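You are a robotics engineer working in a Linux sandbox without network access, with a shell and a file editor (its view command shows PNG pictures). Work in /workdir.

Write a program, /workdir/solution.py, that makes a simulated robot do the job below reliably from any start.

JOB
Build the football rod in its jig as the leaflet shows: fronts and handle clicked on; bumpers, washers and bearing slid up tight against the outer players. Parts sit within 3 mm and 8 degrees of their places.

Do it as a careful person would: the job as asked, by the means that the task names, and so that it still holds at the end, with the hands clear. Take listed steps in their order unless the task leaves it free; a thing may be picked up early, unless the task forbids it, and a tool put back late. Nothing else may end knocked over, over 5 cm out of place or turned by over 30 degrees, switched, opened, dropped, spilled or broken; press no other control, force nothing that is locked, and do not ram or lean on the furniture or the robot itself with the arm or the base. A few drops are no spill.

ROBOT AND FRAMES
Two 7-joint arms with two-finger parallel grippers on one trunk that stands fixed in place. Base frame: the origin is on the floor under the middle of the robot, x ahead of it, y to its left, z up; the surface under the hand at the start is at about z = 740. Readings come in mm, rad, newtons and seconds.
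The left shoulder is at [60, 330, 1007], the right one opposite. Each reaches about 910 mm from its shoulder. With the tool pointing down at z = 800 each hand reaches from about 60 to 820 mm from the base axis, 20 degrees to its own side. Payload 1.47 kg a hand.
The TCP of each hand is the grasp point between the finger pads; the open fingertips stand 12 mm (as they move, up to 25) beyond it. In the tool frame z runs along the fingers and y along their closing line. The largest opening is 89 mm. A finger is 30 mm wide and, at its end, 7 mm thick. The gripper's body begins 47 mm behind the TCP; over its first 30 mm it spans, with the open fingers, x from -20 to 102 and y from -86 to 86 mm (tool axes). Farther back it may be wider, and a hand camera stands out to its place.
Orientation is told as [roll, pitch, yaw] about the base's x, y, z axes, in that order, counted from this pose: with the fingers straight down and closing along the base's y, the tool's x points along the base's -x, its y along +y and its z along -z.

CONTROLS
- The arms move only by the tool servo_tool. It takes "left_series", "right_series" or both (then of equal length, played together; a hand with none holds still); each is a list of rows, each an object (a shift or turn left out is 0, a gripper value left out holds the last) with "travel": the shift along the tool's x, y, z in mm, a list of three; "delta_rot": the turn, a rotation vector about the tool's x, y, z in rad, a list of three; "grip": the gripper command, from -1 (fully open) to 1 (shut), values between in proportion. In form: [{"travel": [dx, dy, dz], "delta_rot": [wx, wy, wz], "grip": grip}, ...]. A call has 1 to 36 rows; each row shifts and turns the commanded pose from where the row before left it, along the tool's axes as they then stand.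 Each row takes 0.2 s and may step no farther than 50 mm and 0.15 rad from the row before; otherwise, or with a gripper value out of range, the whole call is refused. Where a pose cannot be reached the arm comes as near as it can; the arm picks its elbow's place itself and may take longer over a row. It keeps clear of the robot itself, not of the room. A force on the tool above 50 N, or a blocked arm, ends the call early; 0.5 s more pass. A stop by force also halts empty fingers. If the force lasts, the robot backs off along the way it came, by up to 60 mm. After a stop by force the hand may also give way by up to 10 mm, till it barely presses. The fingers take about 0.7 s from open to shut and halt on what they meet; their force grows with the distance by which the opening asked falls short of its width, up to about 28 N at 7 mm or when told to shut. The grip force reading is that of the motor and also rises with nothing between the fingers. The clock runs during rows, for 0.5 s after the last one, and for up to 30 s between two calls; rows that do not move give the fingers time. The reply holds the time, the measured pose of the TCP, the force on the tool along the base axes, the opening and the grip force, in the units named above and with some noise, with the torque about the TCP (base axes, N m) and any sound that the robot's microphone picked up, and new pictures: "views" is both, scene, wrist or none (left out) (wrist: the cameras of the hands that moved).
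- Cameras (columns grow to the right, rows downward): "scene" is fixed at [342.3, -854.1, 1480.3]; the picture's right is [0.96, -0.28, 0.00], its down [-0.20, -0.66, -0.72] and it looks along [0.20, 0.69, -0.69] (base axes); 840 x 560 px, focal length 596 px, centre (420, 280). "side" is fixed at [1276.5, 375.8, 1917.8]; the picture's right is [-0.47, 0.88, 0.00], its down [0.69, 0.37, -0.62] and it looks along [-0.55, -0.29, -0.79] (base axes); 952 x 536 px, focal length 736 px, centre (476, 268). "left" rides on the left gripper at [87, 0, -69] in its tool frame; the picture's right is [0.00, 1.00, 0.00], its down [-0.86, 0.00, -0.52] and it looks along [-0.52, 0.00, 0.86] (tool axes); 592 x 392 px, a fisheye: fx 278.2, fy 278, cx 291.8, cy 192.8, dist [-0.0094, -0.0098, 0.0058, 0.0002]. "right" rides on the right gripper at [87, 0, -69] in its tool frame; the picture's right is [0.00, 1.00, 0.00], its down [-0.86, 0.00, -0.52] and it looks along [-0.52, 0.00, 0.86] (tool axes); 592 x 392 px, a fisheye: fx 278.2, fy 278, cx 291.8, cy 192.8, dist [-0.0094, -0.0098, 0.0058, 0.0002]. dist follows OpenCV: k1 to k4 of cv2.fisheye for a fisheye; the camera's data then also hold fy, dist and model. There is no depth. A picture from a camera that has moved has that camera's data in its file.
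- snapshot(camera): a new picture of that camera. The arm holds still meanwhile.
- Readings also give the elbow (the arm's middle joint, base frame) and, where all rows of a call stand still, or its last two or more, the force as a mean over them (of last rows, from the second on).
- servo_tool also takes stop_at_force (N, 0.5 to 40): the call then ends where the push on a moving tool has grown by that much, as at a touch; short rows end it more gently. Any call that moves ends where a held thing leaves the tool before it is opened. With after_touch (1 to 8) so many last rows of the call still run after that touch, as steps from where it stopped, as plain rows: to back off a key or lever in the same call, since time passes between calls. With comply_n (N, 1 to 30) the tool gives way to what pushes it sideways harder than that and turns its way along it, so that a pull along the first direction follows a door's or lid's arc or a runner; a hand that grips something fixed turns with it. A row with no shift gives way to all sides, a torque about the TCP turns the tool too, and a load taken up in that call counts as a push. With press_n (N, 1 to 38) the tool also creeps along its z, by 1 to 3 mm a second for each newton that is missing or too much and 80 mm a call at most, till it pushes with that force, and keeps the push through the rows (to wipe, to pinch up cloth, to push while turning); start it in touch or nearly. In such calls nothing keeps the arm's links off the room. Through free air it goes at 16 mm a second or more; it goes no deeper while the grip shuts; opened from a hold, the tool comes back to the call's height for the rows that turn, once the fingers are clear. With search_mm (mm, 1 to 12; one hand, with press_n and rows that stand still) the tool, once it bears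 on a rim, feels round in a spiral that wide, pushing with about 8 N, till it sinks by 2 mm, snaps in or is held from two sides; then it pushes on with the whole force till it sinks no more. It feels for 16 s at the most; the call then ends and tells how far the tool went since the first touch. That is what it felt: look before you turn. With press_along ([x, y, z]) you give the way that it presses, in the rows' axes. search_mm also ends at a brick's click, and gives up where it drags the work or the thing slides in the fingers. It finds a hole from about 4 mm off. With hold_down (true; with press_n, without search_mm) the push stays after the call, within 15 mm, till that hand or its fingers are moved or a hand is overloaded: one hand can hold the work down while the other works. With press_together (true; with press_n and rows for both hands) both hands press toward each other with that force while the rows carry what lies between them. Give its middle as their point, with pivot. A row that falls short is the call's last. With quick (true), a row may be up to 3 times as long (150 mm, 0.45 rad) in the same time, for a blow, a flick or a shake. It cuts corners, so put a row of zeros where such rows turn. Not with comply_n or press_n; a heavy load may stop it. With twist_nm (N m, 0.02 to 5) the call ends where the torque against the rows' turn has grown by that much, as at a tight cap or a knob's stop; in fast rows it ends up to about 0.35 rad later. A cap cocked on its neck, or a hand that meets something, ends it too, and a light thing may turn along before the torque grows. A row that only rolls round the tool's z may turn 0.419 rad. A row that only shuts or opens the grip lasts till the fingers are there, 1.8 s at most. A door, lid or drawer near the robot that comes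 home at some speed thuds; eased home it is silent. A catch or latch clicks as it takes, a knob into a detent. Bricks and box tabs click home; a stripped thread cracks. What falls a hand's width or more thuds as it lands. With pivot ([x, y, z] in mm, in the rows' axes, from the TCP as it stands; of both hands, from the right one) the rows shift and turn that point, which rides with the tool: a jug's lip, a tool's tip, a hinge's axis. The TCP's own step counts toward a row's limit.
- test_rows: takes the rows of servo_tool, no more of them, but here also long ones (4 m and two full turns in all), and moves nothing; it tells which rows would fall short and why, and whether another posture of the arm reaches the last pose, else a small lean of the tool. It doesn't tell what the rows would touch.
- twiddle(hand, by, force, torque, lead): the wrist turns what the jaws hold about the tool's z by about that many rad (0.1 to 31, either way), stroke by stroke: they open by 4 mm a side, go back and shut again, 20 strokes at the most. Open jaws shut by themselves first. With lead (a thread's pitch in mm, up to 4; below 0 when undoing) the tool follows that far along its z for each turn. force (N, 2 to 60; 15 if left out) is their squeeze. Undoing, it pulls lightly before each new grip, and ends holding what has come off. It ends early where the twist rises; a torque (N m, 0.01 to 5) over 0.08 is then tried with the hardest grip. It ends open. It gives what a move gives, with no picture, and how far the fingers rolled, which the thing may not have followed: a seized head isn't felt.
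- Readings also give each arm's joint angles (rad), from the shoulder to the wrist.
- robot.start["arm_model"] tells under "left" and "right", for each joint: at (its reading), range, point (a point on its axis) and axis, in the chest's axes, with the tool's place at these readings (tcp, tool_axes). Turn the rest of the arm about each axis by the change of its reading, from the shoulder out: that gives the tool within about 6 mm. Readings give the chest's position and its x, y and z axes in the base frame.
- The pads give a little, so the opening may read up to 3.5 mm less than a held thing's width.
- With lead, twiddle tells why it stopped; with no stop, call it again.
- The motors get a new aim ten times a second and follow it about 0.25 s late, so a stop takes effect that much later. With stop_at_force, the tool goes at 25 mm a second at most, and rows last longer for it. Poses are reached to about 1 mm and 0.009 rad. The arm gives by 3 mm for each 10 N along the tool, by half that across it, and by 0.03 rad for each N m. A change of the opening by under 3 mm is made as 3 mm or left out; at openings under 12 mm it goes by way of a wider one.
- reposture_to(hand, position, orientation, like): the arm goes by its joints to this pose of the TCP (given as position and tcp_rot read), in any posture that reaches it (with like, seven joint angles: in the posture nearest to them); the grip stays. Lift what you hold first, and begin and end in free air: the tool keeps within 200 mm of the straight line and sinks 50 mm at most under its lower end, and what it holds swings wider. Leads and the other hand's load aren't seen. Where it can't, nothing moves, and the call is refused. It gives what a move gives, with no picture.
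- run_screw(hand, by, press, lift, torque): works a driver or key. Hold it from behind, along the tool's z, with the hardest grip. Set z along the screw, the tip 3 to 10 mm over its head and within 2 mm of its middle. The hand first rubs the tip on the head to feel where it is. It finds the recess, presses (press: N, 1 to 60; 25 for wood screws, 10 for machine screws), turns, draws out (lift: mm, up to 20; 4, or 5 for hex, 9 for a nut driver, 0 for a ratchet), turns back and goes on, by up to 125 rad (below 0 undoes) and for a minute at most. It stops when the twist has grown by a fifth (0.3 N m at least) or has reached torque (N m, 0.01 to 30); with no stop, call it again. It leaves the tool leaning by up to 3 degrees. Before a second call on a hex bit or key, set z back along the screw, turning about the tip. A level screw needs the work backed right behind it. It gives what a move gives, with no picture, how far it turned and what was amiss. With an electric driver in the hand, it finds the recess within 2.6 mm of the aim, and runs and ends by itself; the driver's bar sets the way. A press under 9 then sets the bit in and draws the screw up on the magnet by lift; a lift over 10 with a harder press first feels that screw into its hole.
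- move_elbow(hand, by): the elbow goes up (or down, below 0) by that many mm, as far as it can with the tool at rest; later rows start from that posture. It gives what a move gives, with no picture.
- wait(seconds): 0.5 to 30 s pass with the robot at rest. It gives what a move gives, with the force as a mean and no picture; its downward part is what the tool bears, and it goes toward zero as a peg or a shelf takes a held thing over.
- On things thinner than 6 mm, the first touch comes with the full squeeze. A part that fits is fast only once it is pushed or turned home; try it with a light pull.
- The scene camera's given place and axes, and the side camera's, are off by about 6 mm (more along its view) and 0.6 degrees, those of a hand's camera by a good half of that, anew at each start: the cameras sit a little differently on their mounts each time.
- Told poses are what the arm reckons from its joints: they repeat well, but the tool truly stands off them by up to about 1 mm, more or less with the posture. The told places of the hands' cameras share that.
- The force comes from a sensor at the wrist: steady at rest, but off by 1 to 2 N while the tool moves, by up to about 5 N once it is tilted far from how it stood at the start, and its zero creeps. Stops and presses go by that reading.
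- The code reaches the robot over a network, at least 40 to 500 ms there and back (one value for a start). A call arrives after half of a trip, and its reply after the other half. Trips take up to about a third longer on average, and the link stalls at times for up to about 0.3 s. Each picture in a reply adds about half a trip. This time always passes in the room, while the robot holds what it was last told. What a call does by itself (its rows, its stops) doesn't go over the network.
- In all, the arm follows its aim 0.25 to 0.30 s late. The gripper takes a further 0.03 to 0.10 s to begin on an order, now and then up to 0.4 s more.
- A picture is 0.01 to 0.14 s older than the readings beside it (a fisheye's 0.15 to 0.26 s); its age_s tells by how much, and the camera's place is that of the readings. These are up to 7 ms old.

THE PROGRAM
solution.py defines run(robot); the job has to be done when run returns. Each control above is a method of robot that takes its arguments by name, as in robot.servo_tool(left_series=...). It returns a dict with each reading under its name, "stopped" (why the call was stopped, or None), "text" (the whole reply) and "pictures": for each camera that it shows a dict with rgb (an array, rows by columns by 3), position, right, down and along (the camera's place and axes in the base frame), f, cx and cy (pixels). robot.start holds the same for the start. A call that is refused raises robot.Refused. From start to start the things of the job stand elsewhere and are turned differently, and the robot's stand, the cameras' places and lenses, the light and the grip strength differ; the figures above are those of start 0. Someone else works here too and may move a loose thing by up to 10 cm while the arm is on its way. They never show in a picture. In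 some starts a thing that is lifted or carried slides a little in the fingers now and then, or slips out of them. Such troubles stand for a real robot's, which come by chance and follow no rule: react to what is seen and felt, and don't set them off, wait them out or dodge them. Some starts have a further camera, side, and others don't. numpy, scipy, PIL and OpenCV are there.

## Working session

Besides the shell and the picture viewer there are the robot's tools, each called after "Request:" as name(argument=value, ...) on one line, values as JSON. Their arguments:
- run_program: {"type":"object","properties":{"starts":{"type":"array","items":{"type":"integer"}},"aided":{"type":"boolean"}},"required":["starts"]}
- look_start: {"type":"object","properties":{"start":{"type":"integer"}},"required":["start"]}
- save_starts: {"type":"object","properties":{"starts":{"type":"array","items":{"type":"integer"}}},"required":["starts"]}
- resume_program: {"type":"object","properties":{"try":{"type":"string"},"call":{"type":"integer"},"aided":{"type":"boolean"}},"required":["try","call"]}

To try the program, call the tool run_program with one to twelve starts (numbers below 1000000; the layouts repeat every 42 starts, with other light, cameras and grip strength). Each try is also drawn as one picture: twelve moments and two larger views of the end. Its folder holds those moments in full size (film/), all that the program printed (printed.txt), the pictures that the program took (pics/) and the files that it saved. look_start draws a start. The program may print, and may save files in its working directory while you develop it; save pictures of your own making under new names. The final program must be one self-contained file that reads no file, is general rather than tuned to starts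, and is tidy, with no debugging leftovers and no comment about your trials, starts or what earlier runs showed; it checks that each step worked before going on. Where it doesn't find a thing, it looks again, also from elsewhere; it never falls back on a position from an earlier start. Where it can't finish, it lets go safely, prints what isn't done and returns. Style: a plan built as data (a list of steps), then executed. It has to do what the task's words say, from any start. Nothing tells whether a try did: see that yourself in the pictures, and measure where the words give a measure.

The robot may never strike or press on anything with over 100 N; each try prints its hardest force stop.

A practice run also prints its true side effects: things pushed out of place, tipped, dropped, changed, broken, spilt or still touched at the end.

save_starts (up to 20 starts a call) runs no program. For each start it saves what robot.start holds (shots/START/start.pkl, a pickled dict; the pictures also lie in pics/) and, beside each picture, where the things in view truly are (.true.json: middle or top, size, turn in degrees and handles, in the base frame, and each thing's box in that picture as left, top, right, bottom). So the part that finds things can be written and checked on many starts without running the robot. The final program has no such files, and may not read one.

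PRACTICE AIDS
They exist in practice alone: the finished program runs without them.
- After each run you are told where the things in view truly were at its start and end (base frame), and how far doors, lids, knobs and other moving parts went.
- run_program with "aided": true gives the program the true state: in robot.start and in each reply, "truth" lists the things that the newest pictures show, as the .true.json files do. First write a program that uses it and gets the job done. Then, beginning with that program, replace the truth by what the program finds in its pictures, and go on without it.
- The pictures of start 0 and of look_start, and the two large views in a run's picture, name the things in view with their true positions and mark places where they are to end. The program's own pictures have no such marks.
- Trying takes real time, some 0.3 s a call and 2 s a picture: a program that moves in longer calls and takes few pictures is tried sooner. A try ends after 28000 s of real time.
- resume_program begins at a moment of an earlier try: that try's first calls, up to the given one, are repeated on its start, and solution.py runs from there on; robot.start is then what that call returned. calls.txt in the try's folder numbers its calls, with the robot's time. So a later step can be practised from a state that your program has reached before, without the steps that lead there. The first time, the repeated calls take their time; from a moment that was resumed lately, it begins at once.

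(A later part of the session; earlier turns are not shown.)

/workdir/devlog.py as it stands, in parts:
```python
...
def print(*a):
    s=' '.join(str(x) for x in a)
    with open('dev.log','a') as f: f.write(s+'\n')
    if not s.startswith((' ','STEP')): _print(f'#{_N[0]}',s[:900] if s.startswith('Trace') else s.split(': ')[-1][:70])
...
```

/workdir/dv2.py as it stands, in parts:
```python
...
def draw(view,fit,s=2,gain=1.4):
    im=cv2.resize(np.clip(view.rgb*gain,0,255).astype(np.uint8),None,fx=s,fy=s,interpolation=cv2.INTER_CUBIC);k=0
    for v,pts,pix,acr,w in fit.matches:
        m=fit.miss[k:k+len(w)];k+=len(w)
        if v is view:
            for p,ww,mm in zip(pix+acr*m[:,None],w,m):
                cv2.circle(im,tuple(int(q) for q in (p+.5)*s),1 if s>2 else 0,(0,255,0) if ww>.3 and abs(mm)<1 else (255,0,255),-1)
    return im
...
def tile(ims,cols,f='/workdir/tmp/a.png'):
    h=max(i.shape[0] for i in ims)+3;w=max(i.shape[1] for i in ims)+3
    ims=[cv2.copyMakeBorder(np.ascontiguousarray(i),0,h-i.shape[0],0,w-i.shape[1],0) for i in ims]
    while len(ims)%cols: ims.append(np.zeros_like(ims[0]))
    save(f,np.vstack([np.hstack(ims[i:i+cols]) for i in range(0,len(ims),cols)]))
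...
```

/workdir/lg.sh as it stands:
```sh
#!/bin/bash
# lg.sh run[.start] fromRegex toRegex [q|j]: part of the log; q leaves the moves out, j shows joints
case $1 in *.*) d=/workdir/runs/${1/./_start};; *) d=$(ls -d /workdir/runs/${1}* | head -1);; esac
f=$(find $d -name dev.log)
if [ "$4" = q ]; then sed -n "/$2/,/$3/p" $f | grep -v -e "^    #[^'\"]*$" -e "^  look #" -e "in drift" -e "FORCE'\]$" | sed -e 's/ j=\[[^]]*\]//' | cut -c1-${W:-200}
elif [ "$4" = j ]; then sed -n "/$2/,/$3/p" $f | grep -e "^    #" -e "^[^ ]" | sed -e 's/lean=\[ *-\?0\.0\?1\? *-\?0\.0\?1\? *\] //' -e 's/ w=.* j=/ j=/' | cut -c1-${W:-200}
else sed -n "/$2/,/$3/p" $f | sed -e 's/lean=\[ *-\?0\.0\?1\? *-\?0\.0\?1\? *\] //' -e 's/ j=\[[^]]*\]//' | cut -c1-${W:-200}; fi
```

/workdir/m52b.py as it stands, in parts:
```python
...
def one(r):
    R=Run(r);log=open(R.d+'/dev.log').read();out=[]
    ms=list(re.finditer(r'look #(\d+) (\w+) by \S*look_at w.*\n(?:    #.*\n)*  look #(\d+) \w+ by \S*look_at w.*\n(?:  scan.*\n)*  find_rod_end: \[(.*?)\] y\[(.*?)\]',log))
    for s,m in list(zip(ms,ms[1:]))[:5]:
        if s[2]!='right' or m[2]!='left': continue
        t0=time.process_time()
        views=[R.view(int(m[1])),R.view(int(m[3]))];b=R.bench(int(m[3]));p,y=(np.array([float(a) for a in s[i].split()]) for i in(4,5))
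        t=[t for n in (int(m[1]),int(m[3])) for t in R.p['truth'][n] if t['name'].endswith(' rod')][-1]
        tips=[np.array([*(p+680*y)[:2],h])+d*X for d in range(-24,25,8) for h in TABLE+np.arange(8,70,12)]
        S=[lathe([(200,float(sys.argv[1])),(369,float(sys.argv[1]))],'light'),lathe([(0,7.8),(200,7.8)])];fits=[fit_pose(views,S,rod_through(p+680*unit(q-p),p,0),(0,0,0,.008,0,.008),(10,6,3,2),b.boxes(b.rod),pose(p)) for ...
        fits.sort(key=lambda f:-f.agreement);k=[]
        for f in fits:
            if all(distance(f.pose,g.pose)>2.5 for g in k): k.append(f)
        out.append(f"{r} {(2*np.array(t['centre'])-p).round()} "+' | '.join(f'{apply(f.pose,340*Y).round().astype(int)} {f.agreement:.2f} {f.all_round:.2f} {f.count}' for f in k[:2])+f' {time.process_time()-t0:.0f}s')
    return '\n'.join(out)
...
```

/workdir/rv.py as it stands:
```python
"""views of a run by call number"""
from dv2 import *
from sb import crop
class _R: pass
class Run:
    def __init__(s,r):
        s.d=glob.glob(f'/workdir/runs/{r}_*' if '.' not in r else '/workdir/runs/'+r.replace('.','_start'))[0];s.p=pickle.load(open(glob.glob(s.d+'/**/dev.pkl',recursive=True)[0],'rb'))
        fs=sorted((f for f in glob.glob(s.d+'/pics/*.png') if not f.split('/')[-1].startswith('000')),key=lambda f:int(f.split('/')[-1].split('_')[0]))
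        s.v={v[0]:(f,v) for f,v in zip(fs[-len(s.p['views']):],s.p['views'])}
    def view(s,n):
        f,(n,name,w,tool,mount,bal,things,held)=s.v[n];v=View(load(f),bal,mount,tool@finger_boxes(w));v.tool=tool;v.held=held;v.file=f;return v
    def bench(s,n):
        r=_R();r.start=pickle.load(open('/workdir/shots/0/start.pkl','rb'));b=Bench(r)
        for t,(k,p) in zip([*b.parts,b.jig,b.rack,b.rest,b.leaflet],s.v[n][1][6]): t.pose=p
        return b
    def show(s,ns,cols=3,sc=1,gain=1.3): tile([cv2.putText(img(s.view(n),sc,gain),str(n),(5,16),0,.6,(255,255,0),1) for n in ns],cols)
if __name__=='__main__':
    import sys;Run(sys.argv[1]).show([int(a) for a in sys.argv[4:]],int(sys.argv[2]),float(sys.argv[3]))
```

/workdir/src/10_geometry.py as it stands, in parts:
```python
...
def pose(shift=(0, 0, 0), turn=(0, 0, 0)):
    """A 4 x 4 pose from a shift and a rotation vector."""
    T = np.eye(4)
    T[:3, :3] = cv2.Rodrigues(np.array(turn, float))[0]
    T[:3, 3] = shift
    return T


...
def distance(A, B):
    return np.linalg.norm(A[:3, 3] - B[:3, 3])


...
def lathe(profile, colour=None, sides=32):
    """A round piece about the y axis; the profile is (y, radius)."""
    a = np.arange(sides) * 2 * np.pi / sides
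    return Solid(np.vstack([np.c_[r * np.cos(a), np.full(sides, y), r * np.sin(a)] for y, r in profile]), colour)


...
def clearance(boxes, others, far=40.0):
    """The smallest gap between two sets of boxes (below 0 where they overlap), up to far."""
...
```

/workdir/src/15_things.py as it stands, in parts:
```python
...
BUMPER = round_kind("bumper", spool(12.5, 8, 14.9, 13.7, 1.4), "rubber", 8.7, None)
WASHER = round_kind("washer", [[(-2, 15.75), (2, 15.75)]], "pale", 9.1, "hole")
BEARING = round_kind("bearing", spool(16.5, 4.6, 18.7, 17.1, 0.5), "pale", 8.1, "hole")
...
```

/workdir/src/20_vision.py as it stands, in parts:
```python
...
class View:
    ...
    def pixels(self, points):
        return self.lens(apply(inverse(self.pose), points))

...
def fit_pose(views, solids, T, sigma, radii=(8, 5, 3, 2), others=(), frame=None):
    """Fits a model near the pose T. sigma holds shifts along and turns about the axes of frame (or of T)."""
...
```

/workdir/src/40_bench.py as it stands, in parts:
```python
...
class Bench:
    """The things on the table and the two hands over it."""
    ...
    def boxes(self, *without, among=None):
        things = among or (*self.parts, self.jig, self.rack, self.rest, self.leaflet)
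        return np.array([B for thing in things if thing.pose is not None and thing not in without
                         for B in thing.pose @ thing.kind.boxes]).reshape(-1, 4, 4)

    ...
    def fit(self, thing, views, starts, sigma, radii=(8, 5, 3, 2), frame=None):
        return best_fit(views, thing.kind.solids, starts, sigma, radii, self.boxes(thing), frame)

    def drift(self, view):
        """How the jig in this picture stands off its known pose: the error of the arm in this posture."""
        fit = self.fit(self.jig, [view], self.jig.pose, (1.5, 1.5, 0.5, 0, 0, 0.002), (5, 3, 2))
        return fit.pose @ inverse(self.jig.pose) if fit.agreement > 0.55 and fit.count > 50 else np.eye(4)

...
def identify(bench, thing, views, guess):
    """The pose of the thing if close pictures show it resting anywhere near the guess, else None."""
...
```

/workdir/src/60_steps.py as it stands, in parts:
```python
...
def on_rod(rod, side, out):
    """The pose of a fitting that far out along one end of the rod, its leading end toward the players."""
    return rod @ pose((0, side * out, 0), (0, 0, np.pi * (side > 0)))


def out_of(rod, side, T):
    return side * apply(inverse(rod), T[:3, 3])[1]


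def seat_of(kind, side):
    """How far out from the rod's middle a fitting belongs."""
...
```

View /workdir/tmp/a.png

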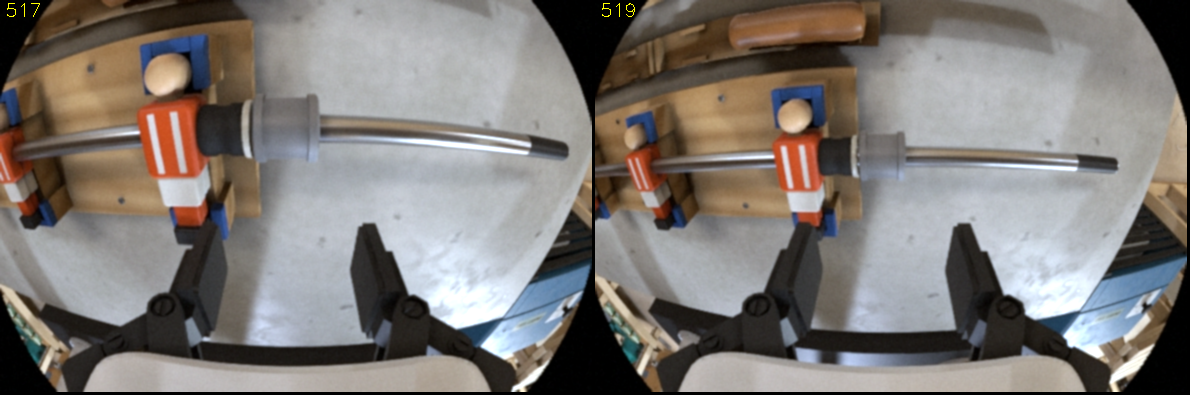

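```bash
cd /workdir && cat src/15_things.py && cat devlog.py && cat dv2.py
```

```text
# ---------------------------------------------------------------- the things of the job (mm)
# The jig's frame lies on the table under the middle nest: x toward the heads, y to the rod's short end.
# A player's frame lies under its middle, x toward the head. Round things have their axis along y.

TABLE = 740.0
TABLE_EDGE = 195.0
PLATE = 12.0
BED = 42.0
RIM = 50.7
NESTS = (185.0, 0.0, -185.0)
HALF = 14.0
TORSO = 17.0
GROOVE = 13.6
ROD_RADIUS = 8.0
ROD_END = 370.0
ROD_SHIFT = -110.5
ROD_ON_REST = 32.0
SLEEVE = 60.0
RACK_FLOOR = 8.0


class Kind:
    """What a thing looks like (solids) and what room it takes (boxes)."""

    def __init__(self, name, solids, boxes, radius=None, half_length=None):
        self.name, self.solids, self.boxes = name, solids, np.array(boxes)
        self.radius, self.half_length = radius, half_length


def jig_kind():
    solids = [block((-78, 78), (-224, 224), (0, PLATE))]
    boxes = [box((-78, 78), (-224, 224), (0, PLATE))]
    for y in NESTS:
        for end, start in ((1, 38.3), (-1, 42.3)):
            walls = [((end * start, end * 68.7), (y + side * 11.8, y + side * 19.8), (BED, RIM)) for side in (-1, 1)]
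            walls.append(((end * 60.6, end * 68.7), (y - 13, y + 13), (BED, RIM)))
            post = ((end * start, end * 68.7), (y - 19.8, y + 19.8), (0, BED))
            solids += [block(*wall, "blue") for wall in walls] + [block(*post)]
            boxes += [box(*piece) for piece in walls + [post]]
        solids.append(block((-43, 39), (y - 14, y + 14), (0, BED)))
        boxes.append(box((-43, 39), (y - 14, y + 14), (0, BED)))
    return Kind("jig", solids, boxes)


def player_kind(name):
    """A back lies with its parting face up, a front with it down."""
    def height(h):
        return h if name == "front" else HALF - h

    pieces = [((-60, -45.9), 11.0, HALF, 2.5, "black"), ((-47.5, -26), 9.1, 8.6, 2.2, "orange"),
              ((-29.5, -8), 13.0, 13.0, 3.1, "white"), ((-9.6, 32.9), TORSO, HALF, 3.5, "orange")]
    solids = [pillow(xs, half, sorted((height(0), height(h))), r, colour) for xs, half, h, r, colour in pieces]
    boxes = [box(xs, (-half, half), (height(0), height(h))) for xs, half, h, _, _ in pieces]
    solids.append(Solid(np.array([(47.9 + 12 * np.cos(a) * np.cos(b), 11.8 * np.sin(a) * np.cos(b), height(1.2 + 12.8 * np.sin(b)))
                                  for a in np.arange(32) * np.pi / 16 for b in np.linspace(0, np.pi / 2, 7)]), "tan"))
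    solids.append(block((32.8, 39), (-5.9, 5.9), (height(0), height(3)), None if name == "front" else "tan"))
    solids.append(block((GROOVE - 8, GROOVE + 8), (-17.6, 17.6), (height(-0.2), height(6))))
    boxes.append(box((33, 60), (-11.8, 11.8), (0, HALF)))
    if name == "front":
        solids += [block((-5.2, 29.2), (side * 4.95, side * 9.05), (HALF - 1, HALF + 0.1), "white") for side in (-1, 1)]
    return Kind(name, solids, boxes)


def round_kind(name, profiles, colour, bore, bore_colour, open_ends=(-1, 1)):
    half = max(y for profile in profiles for y, _ in profile)
    radius = round(max(r for profile in profiles for _, r in profile))
    solids = [lathe(profile, colour) for profile in profiles]
    solids += [lathe([(end * half, bore), (end * (half + 0.1), bore)], bore_colour) for end in open_ends]
    return Kind(name, solids, round_boxes(radius, -half, half), radius, half)


def round_boxes(radius, start, end):
    wide, narrow = (-radius, radius), (-0.42 * radius, 0.42 * radius)
    return [pose(turn=(0, angle, 0)) @ box(wide, (start, end), narrow) for angle in np.arange(4) * np.pi / 4]


def spool(half, flange, radius, waist, chamfer):
    return [[(end * (half - flange), radius), (end * (half - chamfer), radius), (end * half, radius - chamfer)]
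            for end in (-1, 1)] + [[(1 - half, waist), (half - 1, waist)]]


JIG = jig_kind()
BACK, FRONT = player_kind("back"), player_kind("front")
BUMPER = round_kind("bumper", spool(12.5, 8, 14.9, 13.7, 1.4), "rubber", 8.7, None)
WASHER = round_kind("washer", [[(-2, 15.75), (2, 15.75)]], "pale", 9.1, "hole")
BEARING = round_kind("bearing", spool(16.5, 4.6, 18.7, 17.1, 0.5), "pale", 8.1, "hole")
HANDLE = round_kind("handle", [[(55, 14), (53, 16), (50, 16.2), (43, 15.3)],
                               [(46, 14.4), (20, 15.9), (-10, 15.9), (-38, 15.7), (-46, 15.1), (-52, 12.3), (-55, 4)]],
                    "brown", 7.9, "black", (1,))
ROD = Kind("rod", [lathe([(SLEEVE - ROD_END, 7.8), (ROD_END - 2.5, 7.8), (ROD_END, 6.2)], "metal"),
                   lathe([(2.5 - ROD_END, 8), (SLEEVE - ROD_END, 8)], "black"),
                   lathe([(-ROD_END, 6.2), (2.5 - ROD_END, 7.8)], "metal")],
           round_boxes(ROD_RADIUS, -ROD_END, ROD_END), ROD_RADIUS, ROD_END)
REST = Kind("rest", [block((-20, 20), (-250, 250), (0, 8), "wood")],
            [box((-20, 20), (-250, 250), (0, 8)), *(box((-20, 20), (y - 12, y + 12), (0, 33)) for y in (-230, 230))])
RACK = Kind("rack", [block((-20, 20), (-210, 210), (0, RACK_FLOOR), "wood")],
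            [box((-20, 20), (-210, 210), (0, RACK_FLOOR)), *(box((-18, 18), (y - 7.5, y + 7.5), (0, 18)) for y in (190, 25)),
             *(box((-17, 17), (y - half, y + half), (0, 13.5)) for y, half in ((140, 12), (75, 12), (-30, 16), (-145, 52)))])
LEAFLET = Kind("leaflet", [], [pose((36, 0, 0), (0, 0.66, 0)) @ box((0, 40), (-240, 240), (z, z + 34)) for z in range(0, 340, 34)])
TABLE_BOX = box((0, 1200), (-900, 900), (TABLE - 100, TABLE))
RACK_SEATS = [(kind, pose((0, y, RACK_FLOOR + kind.radius)))
              for kind, y in ((WASHER, 190), (BUMPER, 140), (BUMPER, 75), (WASHER, 25), (BEARING, -30), (HANDLE, -145))]
ROD_IN_JIG = pose((GROOVE, ROD_SHIFT, BED + HALF))
HOLES = [y - ROD_SHIFT for y in NESTS]


def composite(parts):
    """The solids of several (kind, pose) as those of one thing."""
    return [Solid(apply(T, solid.points), solid.colour) for kind, T in parts for solid in kind.solids]


FULL_RACK = composite([(RACK, np.eye(4)), *RACK_SEATS])
ROD_WITH_REST = composite([(REST, pose((0, 0, -ROD_ON_REST))), (ROD, np.eye(4))])
SLEEVE_END = [lathe([(2.5 - SLEEVE / 2, 8), (SLEEVE / 2, 8)], "black"), lathe([(SLEEVE / 2, 7.8), (SLEEVE, 7.8)], "metal"),
              lathe([(SLEEVE, 7.8), (ROD_END, 7.8)])]
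GLEAM = [lathe([(200, 6.5), (ROD_END - 1, 6.5)], "light"), lathe([(0, 7.8), (200, 7.8)])]


# ---- development logging
import sys as _sys, pickle as _pickle, traceback as _tb
_N=[0];_B=[None];_P=[0]
_print=print;_LOG=[]
def print(*a):
    s=' '.join(str(x) for x in a)
    with open('dev.log','a') as f: f.write(s+'\n')
    if not s.startswith((' ','STEP')): _print(f'#{_N[0]}',s[:900] if s.startswith('Trace') else s.split(': ')[-1][:70])
class _Count:
    def __init__(s,r): s.r=r;s.start=r.start;s.Refused=r.Refused
    def __getattr__(s,k):
        f=getattr(s.r,k)
        def g(**a):
            _N[0]+=1;r=f(**a);_P[0]+=len(r.get('pictures') or {});return r
        return g
for _k in ('swing','ease_arm'):
    def _w(f,k):
        def g(h,*a):
            n=h.rig.reading['time_s'];f(h,*a);print(f"    #{_N[0]} {k} {h.name} {'REFUSED ' if n==h.rig.reading['time_s'] else ''}p={h.tool[:3,3].round()} j={np.round(h.rig.reading[h.name+'_joint angles'],1).tolist()}")
        return g
    setattr(Hand,_k,_w(getattr(Hand,_k),_k))
_send=Rig.send
def _logsend(self,series,**o):
    r=_send(self,series,**o);R=self.reading
    snd=[l.split(';')[0].replace('the force on the tool changed by as much as was asked','FORCE')[:110] for l in R['text'].split('\n') if l.split(':')[0] not in ('time_s','chest position','chest axes','stops so far') and (l.startswith(('left hand','right hand')) or not l.startswith(('left','right','truth')))]
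    for h in series:
        y,l=yaw_and_lean(h.tool)
        print(f"    #{_N[0]} {R['time_s']:.0f}s {h.name[0]} n={len(series[h])} {'saf' if o else ''} p={R[h.name+'_position']} yaw={y:.2f} lean={l[:2].round(2)} w={h.width} g={h.grip_force} F={R[h.name+'_wrist_force']} j={np.round(R[h.name+'_joint angles'],1).tolist()}".replace(', ',' '),snd or '')
        _JOINTS.append((_N[0],h.name,h.tool,R[h.name+'_joint angles'],R[h.name+'_elbow']))
    return r
Rig.send=_logsend
_look=Hand.look
def _loglook(self):
    v=_look(self);_A.clear();print(f"  look #{_N[0]} {self.name} by {_sys._getframe(1).f_code.co_name}/{_sys._getframe(2).f_code.co_name} w={self.width}")
    _VIEWS.append((_N[0],self.name,self.width,self.tool,self.mount,self.balance,[(t.kind.name,t.pose) for t in _things()],self.held if self.load else None));_TRUTH[_N[0]]=self.rig.reading.get('truth');return v
_VIEWS=[];_TRUTH={};_JOINTS=[]
Hand.look=_loglook
def _things(): b=_B[0];return [*b.parts,b.jig,b.rack,b.rest,b.leaflet]
def _truth(thing,T):
    ts=[t for t in _B[0].rig.reading.get('truth',[]) if t['name'].endswith(thing.kind.name)]
    if not ts: return ''
    c=apply(T,(0,0,7 if thing.kind in (BACK,FRONT) else 0));t=min(ts,key=lambda t:np.linalg.norm(c-t['centre']))
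    return f"truth {t['centre']} yaw {t['yaw']} tilt {t['tilt']} err {(c-t['centre']).round(1)}"
_fit=Bench.fit;_A=[]
def _logfit(self,thing,views,T,sigma,*a,**k):
    f=_fit(self,thing,views,T,sigma,*a,**k);who=_sys._getframe(1);who=who.f_back if who.f_code.co_name[0]=='<' else who
    _A.append(f.agreement)
    many=who.f_code.co_name in('calibrate','identify','candidates','gap_of')
    if not many: print(f"  fit {thing.kind.name} in {who.f_code.co_name} a={f.agreement:.2f}/{f.count} d={f.x[:3].round(1)} {np.degrees(f.x[3:]).round(1)} at {f.pose[:3,3].round(1)}",_truth(thing,f.pose))
    return f
Bench.fit=_logfit
def _wrap(name,show):
    f=globals()[name]
    def g(*a,**k):
        t=time.process_time();r=f(*a,**k);t=time.process_time()-t
        if r is not None or name!='plan_grasp': print(f"  {name}: {show(r,*a)}"+f" ({t:.0f}s)"*(t>1))
        return r
    globals()[name]=g
_wrap('lower',lambda r,h,g,*a:f"high {h.load.pose[2,3]-g[2,3]:.1f}")
_wrap('find_hole',lambda r,*a:np.round(r,2))
_wrap('gap_of',lambda r,b,t,s:f"{r:.1f} best {max(_A[1:]):.2f} n={len(_A)-1} {_truth(t,t.pose)}")
_wrap('plan_grasp',lambda r,*a:r and f"{r.hand.name} {r.thing.kind.name} {r.thing.pose[:2,3].round()} cost {r.cost:.2f} tool {r.grasp.tool[:3,3].round()} {yaw_and_lean(r.grasp.tool)[1].round(2)} yaw {yaw_and_lean(r.grasp.tool)[0]:.1f} open {r.opening}")
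for _n in ('relay','rake'): _wrap(_n,lambda r,*a:r)
def _show(t): return f"{t.kind.name} at {t.pose[:3,3].round(1)} x{t.pose[:3,0].round(2)} y{t.pose[:3,1].round(2)} {_truth(t,t.pose)}"
_wrap('examine',lambda r,b,t,*a:r and _show(t))
_bf=best_fit
def best_fit(*a):
    f=_bf(*a)
    if _sys._getframe(1).f_code.co_name=='moved': _A.append(f.agreement)
    return f
_wrap('look_at_load',lambda r,b,h:f"{np.round(_A,2)} in tool {h.held[:3,3].round(1)} {_show(h.load)}")
_wrap('candidates',lambda r,*a:[T[:3,3].round().tolist() for T in r[:3]])
_srun=Scan.run
def _logscan(self,*a):
    t=time.process_time();r=_srun(self,*a)
    if _sys._getframe(1).f_code.co_name not in('identify','candidates','<listcomp>'): print(f"  scan in {_sys._getframe(1).f_code.co_name}",[(round(float(s),2),*T[:2,3].round().tolist()) for s,T in r[:5]],f"{time.process_time()-t:.1f}s")
    return r
Scan.run=_logscan
_STATES={}
def _state(b):
    return dict(things=[(None if t.pose is None else t.pose.tolist(),t.loose) for t in _things()],hands=[(h.mount.tolist(),h.balance.tolist(),h.aim.tolist(),float(h.yaw)) for h in b.rig.hands])
def _dump():
    _pickle.dump(dict(states=_STATES,views=_VIEWS,joints=_JOINTS,truth=_TRUTH),open('dev.pkl','wb'))
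_perform=perform
def perform(bench,step):
    _B[0]=bench;i=next(i for i,s in enumerate(_PLAN) if s is step)
    print(f"STEP {i} {step.name} after call {_N[0]} t={bench.rig.reading['time_s']:.0f} cpu={time.process_time():.0f}");_STATES[i]=(_N[0],_state(bench));_dump()
    if i>=_STOP: return False
    r=_perform(bench,step)
    if step.action is calibrate:
        h=bench.hand(*step.arguments);print('  mount',h.mount[:3,3].round(2),turn_of(h.mount).round(4),'jig',bench.jig.pose[:3,3].round(2),round(yaw_of(bench.jig.pose),4))
    return r
_empty=empty_hands
def empty_hands(b):
    e=_sys.exc_info()[1]
    if not isinstance(e,Trouble): print(_tb.format_exc()[-800:])
    _empty(b)
_PLAN=list(PLAN);_STOP=99;_RESUME=None
_Bench=Bench
def Bench(robot):
    if _RESUME:
        robot.start['arm_model']={'left':{'point':[[60,330,0]]},'right':{'point':[[60,-330,0]]}}
        robot.start['pictures']={k:{'rgb':np.full((8,8,3),99)} for k in('left','right')}
    b=_B[0]=_Bench(robot)
    if _RESUME:
        i,(_N[0],st)=_RESUME;del PLAN[:i]
        for t,(p,l) in zip(_things(),st['things']): t.pose,t.loose=None if p is None else np.array(p),l
        for h,(m,ba,a,y) in zip(b.rig.hands,st['hands']): h.mount,h.balance,h.aim,h.yaw=np.array(m),np.array(ba,np.float32),np.array(a),y
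    return b
_run=run
def run(robot):
    np.set_printoptions(suppress=True)
    try: _run(_Count(robot))
    except Exception: print(_tb.format_exc())
    _dump()
from dv import load,save,truth,glob,json,pickle
import glob as _g
for f in sorted(_g.glob('/workdir/src/[0-9]*.py')): exec(compile(open(f).read(),f,'exec'))
def draw(view,fit,s=2,gain=1.4):
    im=cv2.resize(np.clip(view.rgb*gain,0,255).astype(np.uint8),None,fx=s,fy=s,interpolation=cv2.INTER_CUBIC);k=0
    for v,pts,pix,acr,w in fit.matches:
        m=fit.miss[k:k+len(w)];k+=len(w)
        if v is view:
            for p,ww,mm in zip(pix+acr*m[:,None],w,m):
                cv2.circle(im,tuple(int(q) for q in (p+.5)*s),1 if s>2 else 0,(0,255,0) if ww>.3 and abs(mm)<1 else (255,0,255),-1)
    return im
ML,MR=np.load('/workdir/tmp/M0l.npy'),np.load('/workdir/tmp/M0r.npy')
def V0(run,n):
    f=glob.glob(f'/workdir/runs/{run}_start0/pics/{n:03d}_*.png')[0];p=load(f);return View(p,white_balance(load(f"/workdir/shots/0/pics/000_{f.split("_")[-1]}")),ML if 'left' in f else MR if 'right' in f else np.eye(4))
def grid(v,cx,cy,z,hx,hy,s=6,step=10,gain=1.8):
    A,B=np.meshgrid(np.arange(hx,-hx,-1/s),np.arange(hy,-hy,-1/s),indexing='ij')
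    im=np.clip(v.sample(v.pixels(np.stack([cx+A,cy+B,np.full_like(A,z)],-1)))*gain,0,255).astype(np.uint8)
    for a in np.arange(-hx//step*step+step,hx,step): im[int((hx-a)*s),::4]=(255,0,0) if a==0 else (255,255,0)
    for b in np.arange(-hy//step*step+step,hy,step): im[::4,int((hy-b)*s)]=(255,0,0) if b==0 else (255,255,0)
    return im
def tile(ims,cols,f='/workdir/tmp/a.png'):
    h=max(i.shape[0] for i in ims)+3;w=max(i.shape[1] for i in ims)+3
    ims=[cv2.copyMakeBorder(np.ascontiguousarray(i),0,h-i.shape[0],0,w-i.shape[1],0) for i in ims]
    while len(ims)%cols: ims.append(np.zeros_like(ims[0]))
    save(f,np.vstack([np.hstack(ims[i:i+cols]) for i in range(0,len(ims),cols)]))
CAM=pose((87,0,-69));CAM[:3,:3]=np.array([[0,1,0],[-.8556,0,-.5177],[-.5177,0,.8556]]).T
def VW(run,n,w):
    v=V0(run,n);v.tool=v.told@inverse(CAM);v.blockers=list(v.tool@finger_boxes(w));return v
def wire(im,v,boxes,s,col=(0,255,255)):
    for B in boxes:
        c=apply(B,corners((-1,1),(-1,1),(-1,1)))
        for i in range(8):
            for k in (1,2,4):
                if not i&k:
                    p=v.pixels(np.linspace(c[i],c[i|k],10));cv2.polylines(im,[((p+.5)*s).astype(np.int32)],False,col,1)
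    return im
def img(v,s=2,gain=1.4): return cv2.resize(np.clip(v.rgb*gain,0,255).astype(np.uint8),None,fx=s,fy=s,interpolation=cv2.INTER_CUBIC)
```

```bash
cd /workdir && for k in bearing washer bumper; do echo $k; for r in 019 020 021 022 023 024 025 026 027; do for d in runs/${r}_*; do f=$(find $d -name dev.log 2>/dev/null); [ -n "$f" ] && awk -v k=$k -v d=${d#runs/} '/^STEP/{s=$0} /gap_of:/{ if (index(s,k)) printf "%s:%s ", d, $4}' $f; done; done | sed 's/_start/./g' | tr ' ' '\n' | sort -t: -k2 -n | head -14 | tr '\n' ' '; echo; done; ls runs | tr '\n' ' ' | tail -c 900
```

```text
bearing
022.15:0.68 027.10:0.69 022.15:0.71 027.2:0.72 022.13:0.73 021.9:0.81 021.8:0.83 022.18:0.84 027.18:0.84 021.6:0.85 027.17:0.86 019.2:0.88 022.10:0.88 027.11:0.88 
washer
022.17:0.72 019.12:0.80 021.8:0.82 022.16:0.82 027.10:0.83 027.15:0.83 022.14:0.86 021.9:0.87 027.15:0.87 021.0:0.88 019.2:0.90 027.13:0.90 019.2:0.93 027.11:0.93 
bumper
019.4:0.68 027.2:0.79 021.8:0.80 021.9:0.81 021.12:0.82 019.12:0.83 027.17:0.85 019.2:0.86 021.1:0.88 022.15:0.89 021.12:0.90 022.16:0.90 021.0:0.91 021.8:0.91 
002_start1 003_start0 004_start0 005_start0 006_start0 007_start1 008_start0 009_start0 010_start0 011_start0 012_start0 013_start1 014_start1 015_start3 015_start4 015_start5 016_start3 016_start4 016_start5 016_start7 017_start4 018_start4 019_start12 019_start2 019_start4 019_start6 020_start1 020_start10 020_start11 020_start12 020_start13 020_start3 020_start8 020_start9 021_start0 021_start1 021_start12 021_start6 021_start8 021_start9 022_start10 022_start11 022_start13 022_start14 022_start15 022_start16 022_start17 022_start18 023_start11 024_start3 024_start4 024_start5 024_start6 024_start7 024_start9 025_start10 025_start11 025_start3 025_start5 025_start6 025_start7 026_start10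 026_start11 026_start3 026_start6 026_start7 027_start10 027_start11 027_start13 027_start15 027_start17 027_start18 027_start19 027_start2 
```

```bash
cd /workdir && cat > m55.py <<'E'
from rv import *
import re,sys
from multiprocessing import Pool
def calls(d):
    out=[];step='';last=None
    for l in open(glob.glob(d+'/**/dev.log',recursive=True)[0]):
        if l.startswith('STEP'): step=l
        m=re.match(r'  look #(\d+)',l)
        if m: last=int(m[1])
        if l.startswith('  gap_of') : out.append((int(step.split()[1]),last))
    return out
def job(a):
    r,n,step=a;R=Run(r);v=R.view(n);b=R.bench(n);res=[]
    seen=b.drift(v)@b.rod.pose
    side=1 if step in(13,15,20) else -1
    for kind in (BUMPER,WASHER,BEARING):
        if kind is BEARING and side>0: continue
        present=dict(bumper=13,washer=15,bearing=17)[kind.name]<=step
        if not present and dict(bumper=13,washer=15,bearing=17)[kind.name]>step+2: continue
        ts=[t for t in b.fittings if t.kind is kind];seat=seat_of(kind,side);G=on_rod(seen,side,seat)
        t=min(ts,key=lambda t:distance(t.pose,G) if t.pose is not None else 1e9)
        f=b.fit(t,[v],[on_rod(seen,side,seat+d) for d in (0,3)],(1,2,.5,.02,0,.02),(6,3,2))
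        h=kind.half_length
        piece=[lathe([(-h,7.8),(h,7.8)],'metal'),lathe([(-h-30,7.8),(-h,7.8)]),lathe([(h,7.8),(h+30,7.8)])]
        g=fit_pose([v],piece,G,(1,0,.5,0,0,.003),(3,2),b.boxes(t,b.rod))
        res.append((kind.name,present,round(f.agreement,2),round(g.agreement,2),g.count,r,n,round(out_of(seen,side,f.pose)-seat,1)))
    return res
jobs=[('027.15',517,17)]
for d in sorted(glob.glob('runs/02[127]_*')):
    r=d[5:].replace('_start','.')
    jobs+=[(r,n,s) for s,n in calls(d) if s in(14,16,17,19)]
with Pool(8) as p: res=[x for y in p.map(job,jobs) for x in y]
for k in('washer','bearing'):
    for pr in (True,False):
        L=sorted((x for x in res if x[0]==k and x[1]==pr),key=lambda x:x[2]*(1 if pr else -1))
        print(k,pr,len(L),[(x[2],x[3],x[5],x[7]) for x in L[:8]],'rod seen',np.percentile([x[3] for x in L],[0,50,100]).round(2))
E
nproc; time python m55.py
```

```text
2
washer True 61 [(0.0, 0.0, '022.10', np.float64(-0.0)), (0.0, 0.0, '022.10', np.float64(-0.0)), (0.0, 0.0, '022.13', np.float64(-0.0)), (0.0, 0.0, '022.15', np.float64(-0.0)), (0.0, 0.0, '022.15', np.float64(-0.0)), (0.0, 0.0, '022.18', np.float64(-0.0)), (0.0, 0.0, '022.18', np.float64(0.0)), (0.0, 0.0, '027.10', np.float64(0.0))] rod seen [0.  0.  0.5]
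washer False 25 [(np.float64(0.76), 0.0, '021.12', np.float64(-2.4)), (np.float64(0.56), 0.0, '022.17', np.float64(1.5)), (np.float64(0.52), 0.0, '021.8', np.float64(-0.9)), (np.float64(0.44), 0.0, '027.17', np.float64(1.2)), (np.float64(0.4), 0.0, '027.11', np.float64(-1.4)), (np.float64(0.36), 0.0, '022.15', np.float64(-2.5)), (np.float64(0.21), np.float64(0.12), '022.16', np.float64(1.9)), (np.float64(0.19), np.float64(0.24), '022.13', np.float64(1.3))] rod seen [0.   0.12 0.28]
bearing True 40 [(np.float64(0.0), np.float64(0.04), '022.14', np.float64(-0.0)), (np.float64(0.21), np.float64(0.94), '027.17', np.float64(-1.2)), (np.float64(0.23), np.float64(0.0), '022.15', np.float64(2.0)), (np.float64(0.24), np.float64(0.0), '022.15', np.float64(0.9)), (np.float64(0.24), np.float64(0.54), '027.10', np.float64(-3.0)), (np.float64(0.29), np.float64(0.54), '022.15', np.float64(3.6)), (np.float64(0.37), np.float64(0.16), '022.13', np.float64(1.0)), (np.float64(0.41), np.float64(0.14), '022.18', np.float64(-2.6))] rod seen [0.   0.04 0.94]
bearing False 21 [(np.float64(0.34), np.float64(0.88), '022.17', np.float64(3.7)), (np.float64(0.29), np.float64(0.76), '027.11', np.float64(0.2)), (np.float64(0.29), np.float64(0.76), '027.2', np.float64(3.1)), (np.float64(0.25), np.float64(0.59), '027.15', np.float64(-0.1)), (np.float64(0.22), np.float64(0.81), '021.1', np.float64(0.4)), (np.float64(0.22), np.float64(0.39), '022.14', np.float64(0.3)), (np.float64(0.2), np.float64(0.81), '022.16', np.float64(0.2)), (np.float64(0.19), np.float64(0.41), '021.8', np.float64(0.5))] rod seen [0.39 0.81 0.88]
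real	0m11.356s
user	0m20.694s
sys	0m0.976s
```

```bash
cd /workdir && sed -i "s/runs\/02\[127\]_\*/runs\/02[17]_*/; s/round(f.agreement,2),round(g.agreement,2)/float(round(f.agreement,2)),float(round(g.agreement,2))/; s/(x\[2\],x\[3\],x\[5\],x\[7\])/(x[2],x[3],x[5],x[6],float(x[7]))/" m55.py && python m55.py; grep -n "STEP 19\|STEP 2" -A3 runs/027_start15/*/dev.log runs/027_start15/dev.log 2>/dev/null | cut -c1-200 | head
```

```text
washer True 42 [(0.0, 0.0, '027.10', 920, 0.0), (0.0, 0.0, '027.17', 787, 0.0), (0.0, 0.0, '027.17', 886, 0.0), (0.0, 0.0, '027.19', 814, 0.0), (0.0, 0.0, '027.19', 871, 0.0), (0.03, 0.12, '027.10', 729, 3.2), (0.26, 0.0, '027.11', 495, 2.9), (0.26, 0.0, '027.17', 761, -0.1)] rod seen [0.  0.  0.5]
washer False 17 [(0.76, 0.0, '021.12', 352, -2.4), (0.52, 0.0, '021.8', 297, -0.9), (0.44, 0.0, '027.17', 291, 1.2), (0.4, 0.0, '027.11', 369, -1.4), (0.19, 0.2, '027.13', 314, 1.6), (0.16, 0.2, '027.2', 367, 2.1), (0.12, 0.24, '027.19', 322, -0.9), (0.08, 0.0, '021.1', 368, -0.3)] rod seen [0.   0.12 0.28]
bearing True 26 [(0.21, 0.94, '027.17', 761, -1.2), (0.24, 0.54, '027.10', 873, -3.0), (0.42, 0.14, '027.19', 814, 0.7), (0.46, 0.03, '027.10', 920, 1.6), (0.48, 0.1, '027.17', 787, 1.5), (0.54, 0.14, '027.19', 871, 0.8), (0.56, 0.02, '027.17', 886, 1.6), (0.6, 0.0, '027.15', 517, 1.7)] rod seen [0.   0.04 0.94]
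bearing False 16 [(0.29, 0.76, '027.11', 495, 0.2), (0.29, 0.76, '027.2', 480, 3.1), (0.25, 0.59, '027.15', 451, -0.1), (0.22, 0.81, '021.1', 437, 0.4), (0.19, 0.41, '021.8', 390, 0.5), (0.17, 0.84, '027.13', 490, 1.3), (0.09, 0.56, '027.10', 729, 3.2), (0.09, 0.82, '027.10', 748, -0.6)] rod seen [0.41 0.81 0.85]
runs/027_start15/dev.log:17:STEP 2 learn the right camera after call 11 t=22 cpu=5
runs/027_start15/dev.log-18-    #12 25s l n=4  p=[514.1 270.7 979.7] yaw=3.14 lean=[-0.06 -0.49] w=88.9 g=0.0 F=[-0.2 0.2 -0.2] j=[0.2 -0.3 -0.1 2.5 -0.1 0.4 0.2] 
runs/027_start15/dev.log-19-    #13 swing left p=[330. 480. 980.] j=[-0.5, -0.6, -0.0, 2.5, -0.0, 1.2, -2.1]
runs/027_start15/dev.log-20-    #14 29s l n=1  p=[330.0 479.8 980.0] yaw=1.57 lean=[ 0. -0.] w=88.9 g=0.1 F=[-0.2 0.1 -0.1] j=[-0.5 -0.6 -0.0 2.5 -0.0 1.2 -2.1] 
--
runs/027_start15/dev.log:1247:STEP 19 see that the right side is still tight after call 853 t=2010 cpu=384
runs/027_start15/dev.log-1248-    #854 2014s r n=14  p=[594.7 -433.2 915.7] yaw=-3.14 lean=[ 0. -0.] w=60.5 g=0.0 F=[-0.7 0.1 0.3] j=[0.0 0.3 -0.2 1.8 0.1 1.0 -0.3] 
runs/027_start15/dev.log-1249-  look #855 right by _blook/look_at w=60.5
runs/027_start15/dev.log-1250-  candidates: [[493.0, -572.0, 761.0], [558.0, -578.0, 760.0], [416.0, -604.0, 758.0]] (2s)
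```

```bash
cd /workdir && cat > m56.py <<'E'
from rv import *
ims=[]
for r,n in (('027.15',517),('027.10',None),('027.2',None),('021.9',None)):
    R=Run(r)
    if n is None:
        import re
        for l in open(glob.glob(R.d+'/**/dev.log',recursive=True)[0]):
            if l.startswith('STEP'): s=int(l.split()[1])
            m=re.match(r'  look #(\d+)',l)
            if m: last=int(m[1])
            if l.startswith('  gap_of') and s==17: n=last
    v=R.view(n);b=R.bench(n);seen=b.drift(v)@b.rod.pose
    t=b.fittings[4];seat=seat_of(BEARING,-1)
    f=b.fit(t,[v],[on_rod(seen,-1,seat+d) for d in (0,3)],(1,2,.5,.02,0,.02),(6,3,2))
    print(r,n,f.agreement,f.all_round,out_of(seen,-1,f.pose)-seat)
    c=v.pixels(f.pose[:3,3]).astype(int)*4;im=draw(v,f,4,1.3);ims.append(im[c[1]-190:c[1]+190,c[0]-220:c[0]+220])
tile(ims,2)
E
python m56.py
```

```text
027.15 517 0.6039603960396039 0.5940282021270783 1.6722330117415254
027.10 920 0.46153846153846156 0.41839837814162856 1.6154065219462836
027.2 579 0.73 0.7236181126379582 -0.715219554214201
021.9 410 0.803921568627451 0.7943940650746448 -0.004273240938005074
```

View /workdir/tmp/a.png

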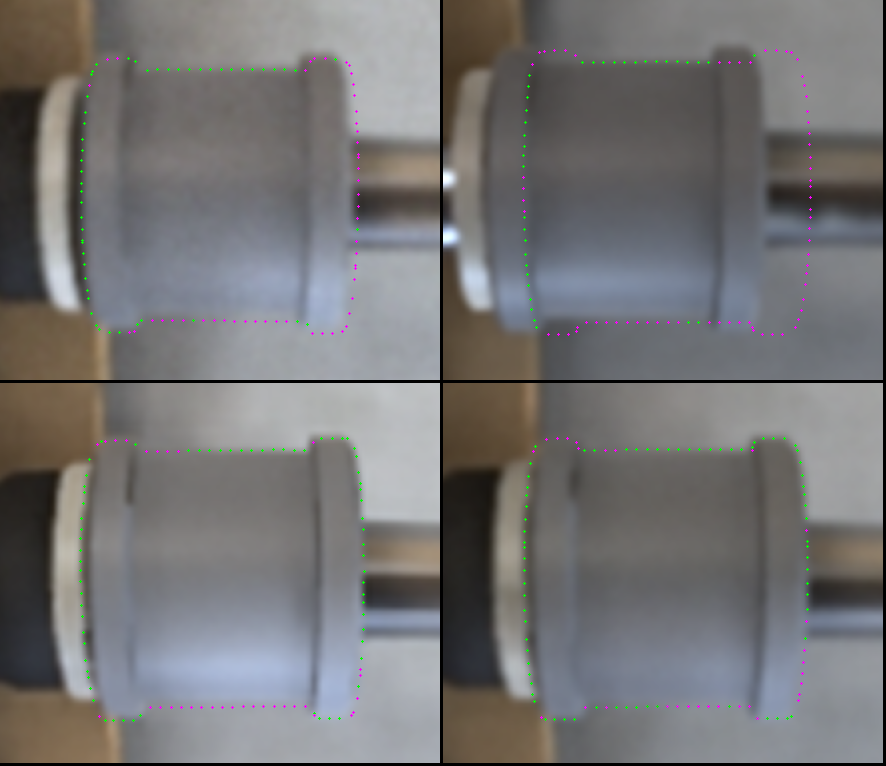

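```bash
cd /workdir && W=170 ./lg.sh 027.10 "STEP 14" "STEP 15" | grep -v "fit r[ae]" | grep -v "^    #.*swing" | sed -e 's/ w=.*//' | head -70
```

```text
STEP 14 slide the right bumper on after call 280 t=514 cpu=79
  plan_grasp: right bumper [646.  39.] cost 0.31 tool [ 0. -6. 18.] [ 0. -0.  0.] yaw -1.6 open 44.0
    #281 516s l n=3  p=[510.3 198.8 979.2] yaw=3.14
    #283 521s l n=1  p=[330.3 479.7 979.9] yaw=1.57
    #285 527s r n=4  p=[646.4 34.6 826.3] yaw=-1.56
  look #286 right by _blook/take
  fit bumper in refit a=0.89/79 d=[ 0.5  1.2 -0. ] [-0.  -0.   1.7] at [646.6  40.4 763. ] truth [647.0, 41.0, 763.0] yaw -179.0 tilt 90 err [-0.4 -0.6 -0. ]
  fit bumper in refit a=0.90/79 d=[ 0.5  1.2 -0. ] [-0.  -0.   1.8] at [646.6  40.4 763. ] truth [647.0, 41.0, 763.0] yaw -179.0 tilt 90 err [-0.4 -0.6 -0. ]
    #287 529s r n=1  p=[647.0 34.8 819.7] yaw=-1.52
    #288 530s r n=1  p=[646.9 34.8 819.8] yaw=-1.52
    #289 530s r n=1  p=[647.2 34.8 821.2] yaw=-1.52
    #290 533s r n=6 saf p=[647.2 34.9 781.1] yaw=-1.52
    #291 534s r n=1  p=[647.1 34.8 781.0] yaw=-1.52
    #292 541s r n=36  p=[675.8 -257.2 828.4] yaw=-1.52
    #293 544s r n=14  p=[676.8 -251.4 916.3] yaw=3.14
  look #294 right by _blook/look_at
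  candidates: [[686.0, -173.0, 757.0], [636.0, -232.0, 756.0], [685.0, -173.0, 754.0]] (2s)
    #295 548s r n=4  p=[656.5 -173.6 848.1] yaw=-3.14
  look #296 right by _blook/look_at
    #297 552s r n=15  p=[686.4 -144.7 847.7] yaw=1.57
  look #298 right by _blook/look_at
  examine: False (4s)
    #299 560s r n=15  p=[606.7 -232.1 847.3] yaw=-3.14
  look #300 right by _blook/look_at
    #301 564s r n=15  p=[636.2 -203.0 847.1] yaw=1.57
  look #302 right by _blook/look_at
  examine: False (4s)
    #303 572s r n=14  p=[646.1 -251.3 901.1] yaw=-3.14
  look #304 right by _blook/look_at
    #305 576s r n=13  p=[675.4 -222.7 900.6] yaw=1.57
  look #306 right by _blook/look_at
  examine: False (4s)
    #307 588s r n=36  p=[674.4 -250.8 916.0] yaw=-0.13
    #308 588s r n=1  p=[674.1 -252.2 915.7] yaw=-0.00
  look #309 right by _blook/look_at
  candidates: [[618.0, -218.0, 752.0]] (2s)
    #310 596s r n=26  p=[588.6 -218.1 844.8] yaw=3.14
  look #311 right by _blook/look_at
    #312 600s r n=15  p=[618.0 -188.1 844.2] yaw=1.57
  look #313 right by _blook/look_at
  examine: False (4s)
    #314 613s r n=36  p=[713.0 -237.1 913.6] yaw=-0.25
    #315 614s r n=2  p=[718.7 -239.5 917.2] yaw=-0.00
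  look #316 right by _blook/look_at
  candidates: [[685.0, -173.0, 752.0], [683.0, -172.0, 752.0], [629.0, -81.0, 756.0]] (2s)
    #317 617s r n=2  p=[718.0 -239.7 980.6] yaw=-0.00
    #319 620s r n=2  p=[518.9 -239.4 915.1] yaw=0.00
  look #320 right by _blook/look_at
  candidates: [[622.0, -82.0, 759.0]] (2s)
    #321 628s r n=26  p=[592.3 -81.8 850.4] yaw=-3.13
  look #322 right by _blook/look_at
    #323 632s r n=15  p=[621.4 -52.9 850.6] yaw=1.57
  look #324 right by _blook/look_at
  examine: False (4s)
    #325 638s r n=3  p=[620.9 -52.8 980.0] yaw=1.57
    #327 641s r n=2  p=[720.1 -480.6 914.5] yaw=1.57
  look #328 right by _blook/look_at
  candidates: [] (1s)
    #329 644s r n=2  p=[720.1 -480.4 979.2] yaw=1.57
    #331 650s r n=3  p=[671.4 -22.0 907.0] yaw=0.01 lean=[ 0.14 -0.27]
  look #332 right by _blook/look_at
  candidates: [[681.0, -171.0, 757.0], [682.0, -172.0, 754.0], [683.0, -174.0, 753.0]] (2s)
    #333 654s r n=2  p=[671.4 -22.9 980.4] yaw=0.01 lean=[ 0.14 -0.27]
    #335 659s r n=2  p=[520.1 -481.7 916.1] yaw=1.57
  look #336 right by _blook/look_at
  candidates: [] (1s)
    #337 662s r n=2  p=[520.0 -481.8 979.3] yaw=1.57
    #339 668s r n=2  p=[519.2 -0.2 915.7] yaw=-0.00
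  look #340 right by _blook/look_at
  candidates: [] (2s)
```

```bash
cd /workdir && cat > m57.py <<'E'
from rv import *
import sys
r,n1,n2,idx=sys.argv[1],int(sys.argv[2]),int(sys.argv[3]),int(sys.argv[4]);gp=[float(a) for a in sys.argv[5:8]]
R=Run(r);vs=[R.view(n1),R.view(n2)];b=R.bench(n2)
print([(i,t.kind.name,None if t.pose is None else t.pose[:3,3].round().tolist()) for i,t in enumerate(b.fittings)])
print([t for t in (R.p['truth'][n2] or []) if np.linalg.norm(np.array(t['centre'])-gp)<40])
t=b.fittings[idx];t.pose=None
F=[];_f=Bench.fit
def g(s,*a,**k):
    f=_f(s,*a,**k);F.append(f);return f
Bench.fit=g
T=identify(b,t,vs,pose(gp));print(T)
room=b.room(t)
F.sort(key=lambda f:-(f.all_round-20/max(f.count,1)))
for f in F[:6]: print(round(f.all_round,2),round(f.agreement,2),f.count,f.pose[:3,3].round(1),f.pose[:3,1].round(2),round(clearance(f.pose@t.kind.boxes,room,7),1))
ims=[]
for v in vs:
    c=v.pixels(F[0].pose[:3,3]).astype(int)*4;im=draw(v,F[0],4,1.5);ims.append(im[max(c[1]-220,0):c[1]+220,max(c[0]-240,0):c[0]+240])
tile(ims,2)
E
python m57.py 027.10 296 298 2 686 -173 757
```

```text
[(0, 'washer', [644.0, 154.0, 764.0]), (1, 'bumper', [546.0, 199.0, 796.0]), (2, 'bumper', None), (3, 'washer', [647.0, -11.0, 764.0]), (4, 'bearing', [648.0, -66.0, 767.0]), (5, 'handle', [650.0, -181.0, 764.0])]
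[{'name': 'rod bumper', 'centre': [682.0, -172.0, 755.0], 'size': [30.0, 30.0, 25.0], 'yaw': 1.0, 'tilt': 90, 'foot_top_z': [734.0, 776.0]}, {'name': 'rod handle', 'centre': [648.0, -179.0, 764.0], 'size': [32.0, 32.0, 110.0], 'yaw': 0.0, 'tilt': 90, 'foot_top_z': [748.0, 780.0]}]
None
0.51 0.53 114 [ 685.6 -173.5  752.3] [ 0.01  0.08 -1.  ] -1.4
0.5 0.52 114 [ 685.6 -173.6  752.3] [ 0.    0.08 -1.  ] -1.3
0.41 0.45 153 [ 688.3 -174.3  775.1] [0.01 1.   0.09] 6.5
0.46 0.45 110 [ 681.3 -173.6  756.6] [ 0.06  0.13 -0.99] -3.8
0.45 0.5 108 [ 687.1 -169.7  751.9] [0.12 0.96 0.26] -6.1
0.41 0.46 123 [ 687.4 -172.7  751.3] [0.01 1.   0.  ] -4.1
```

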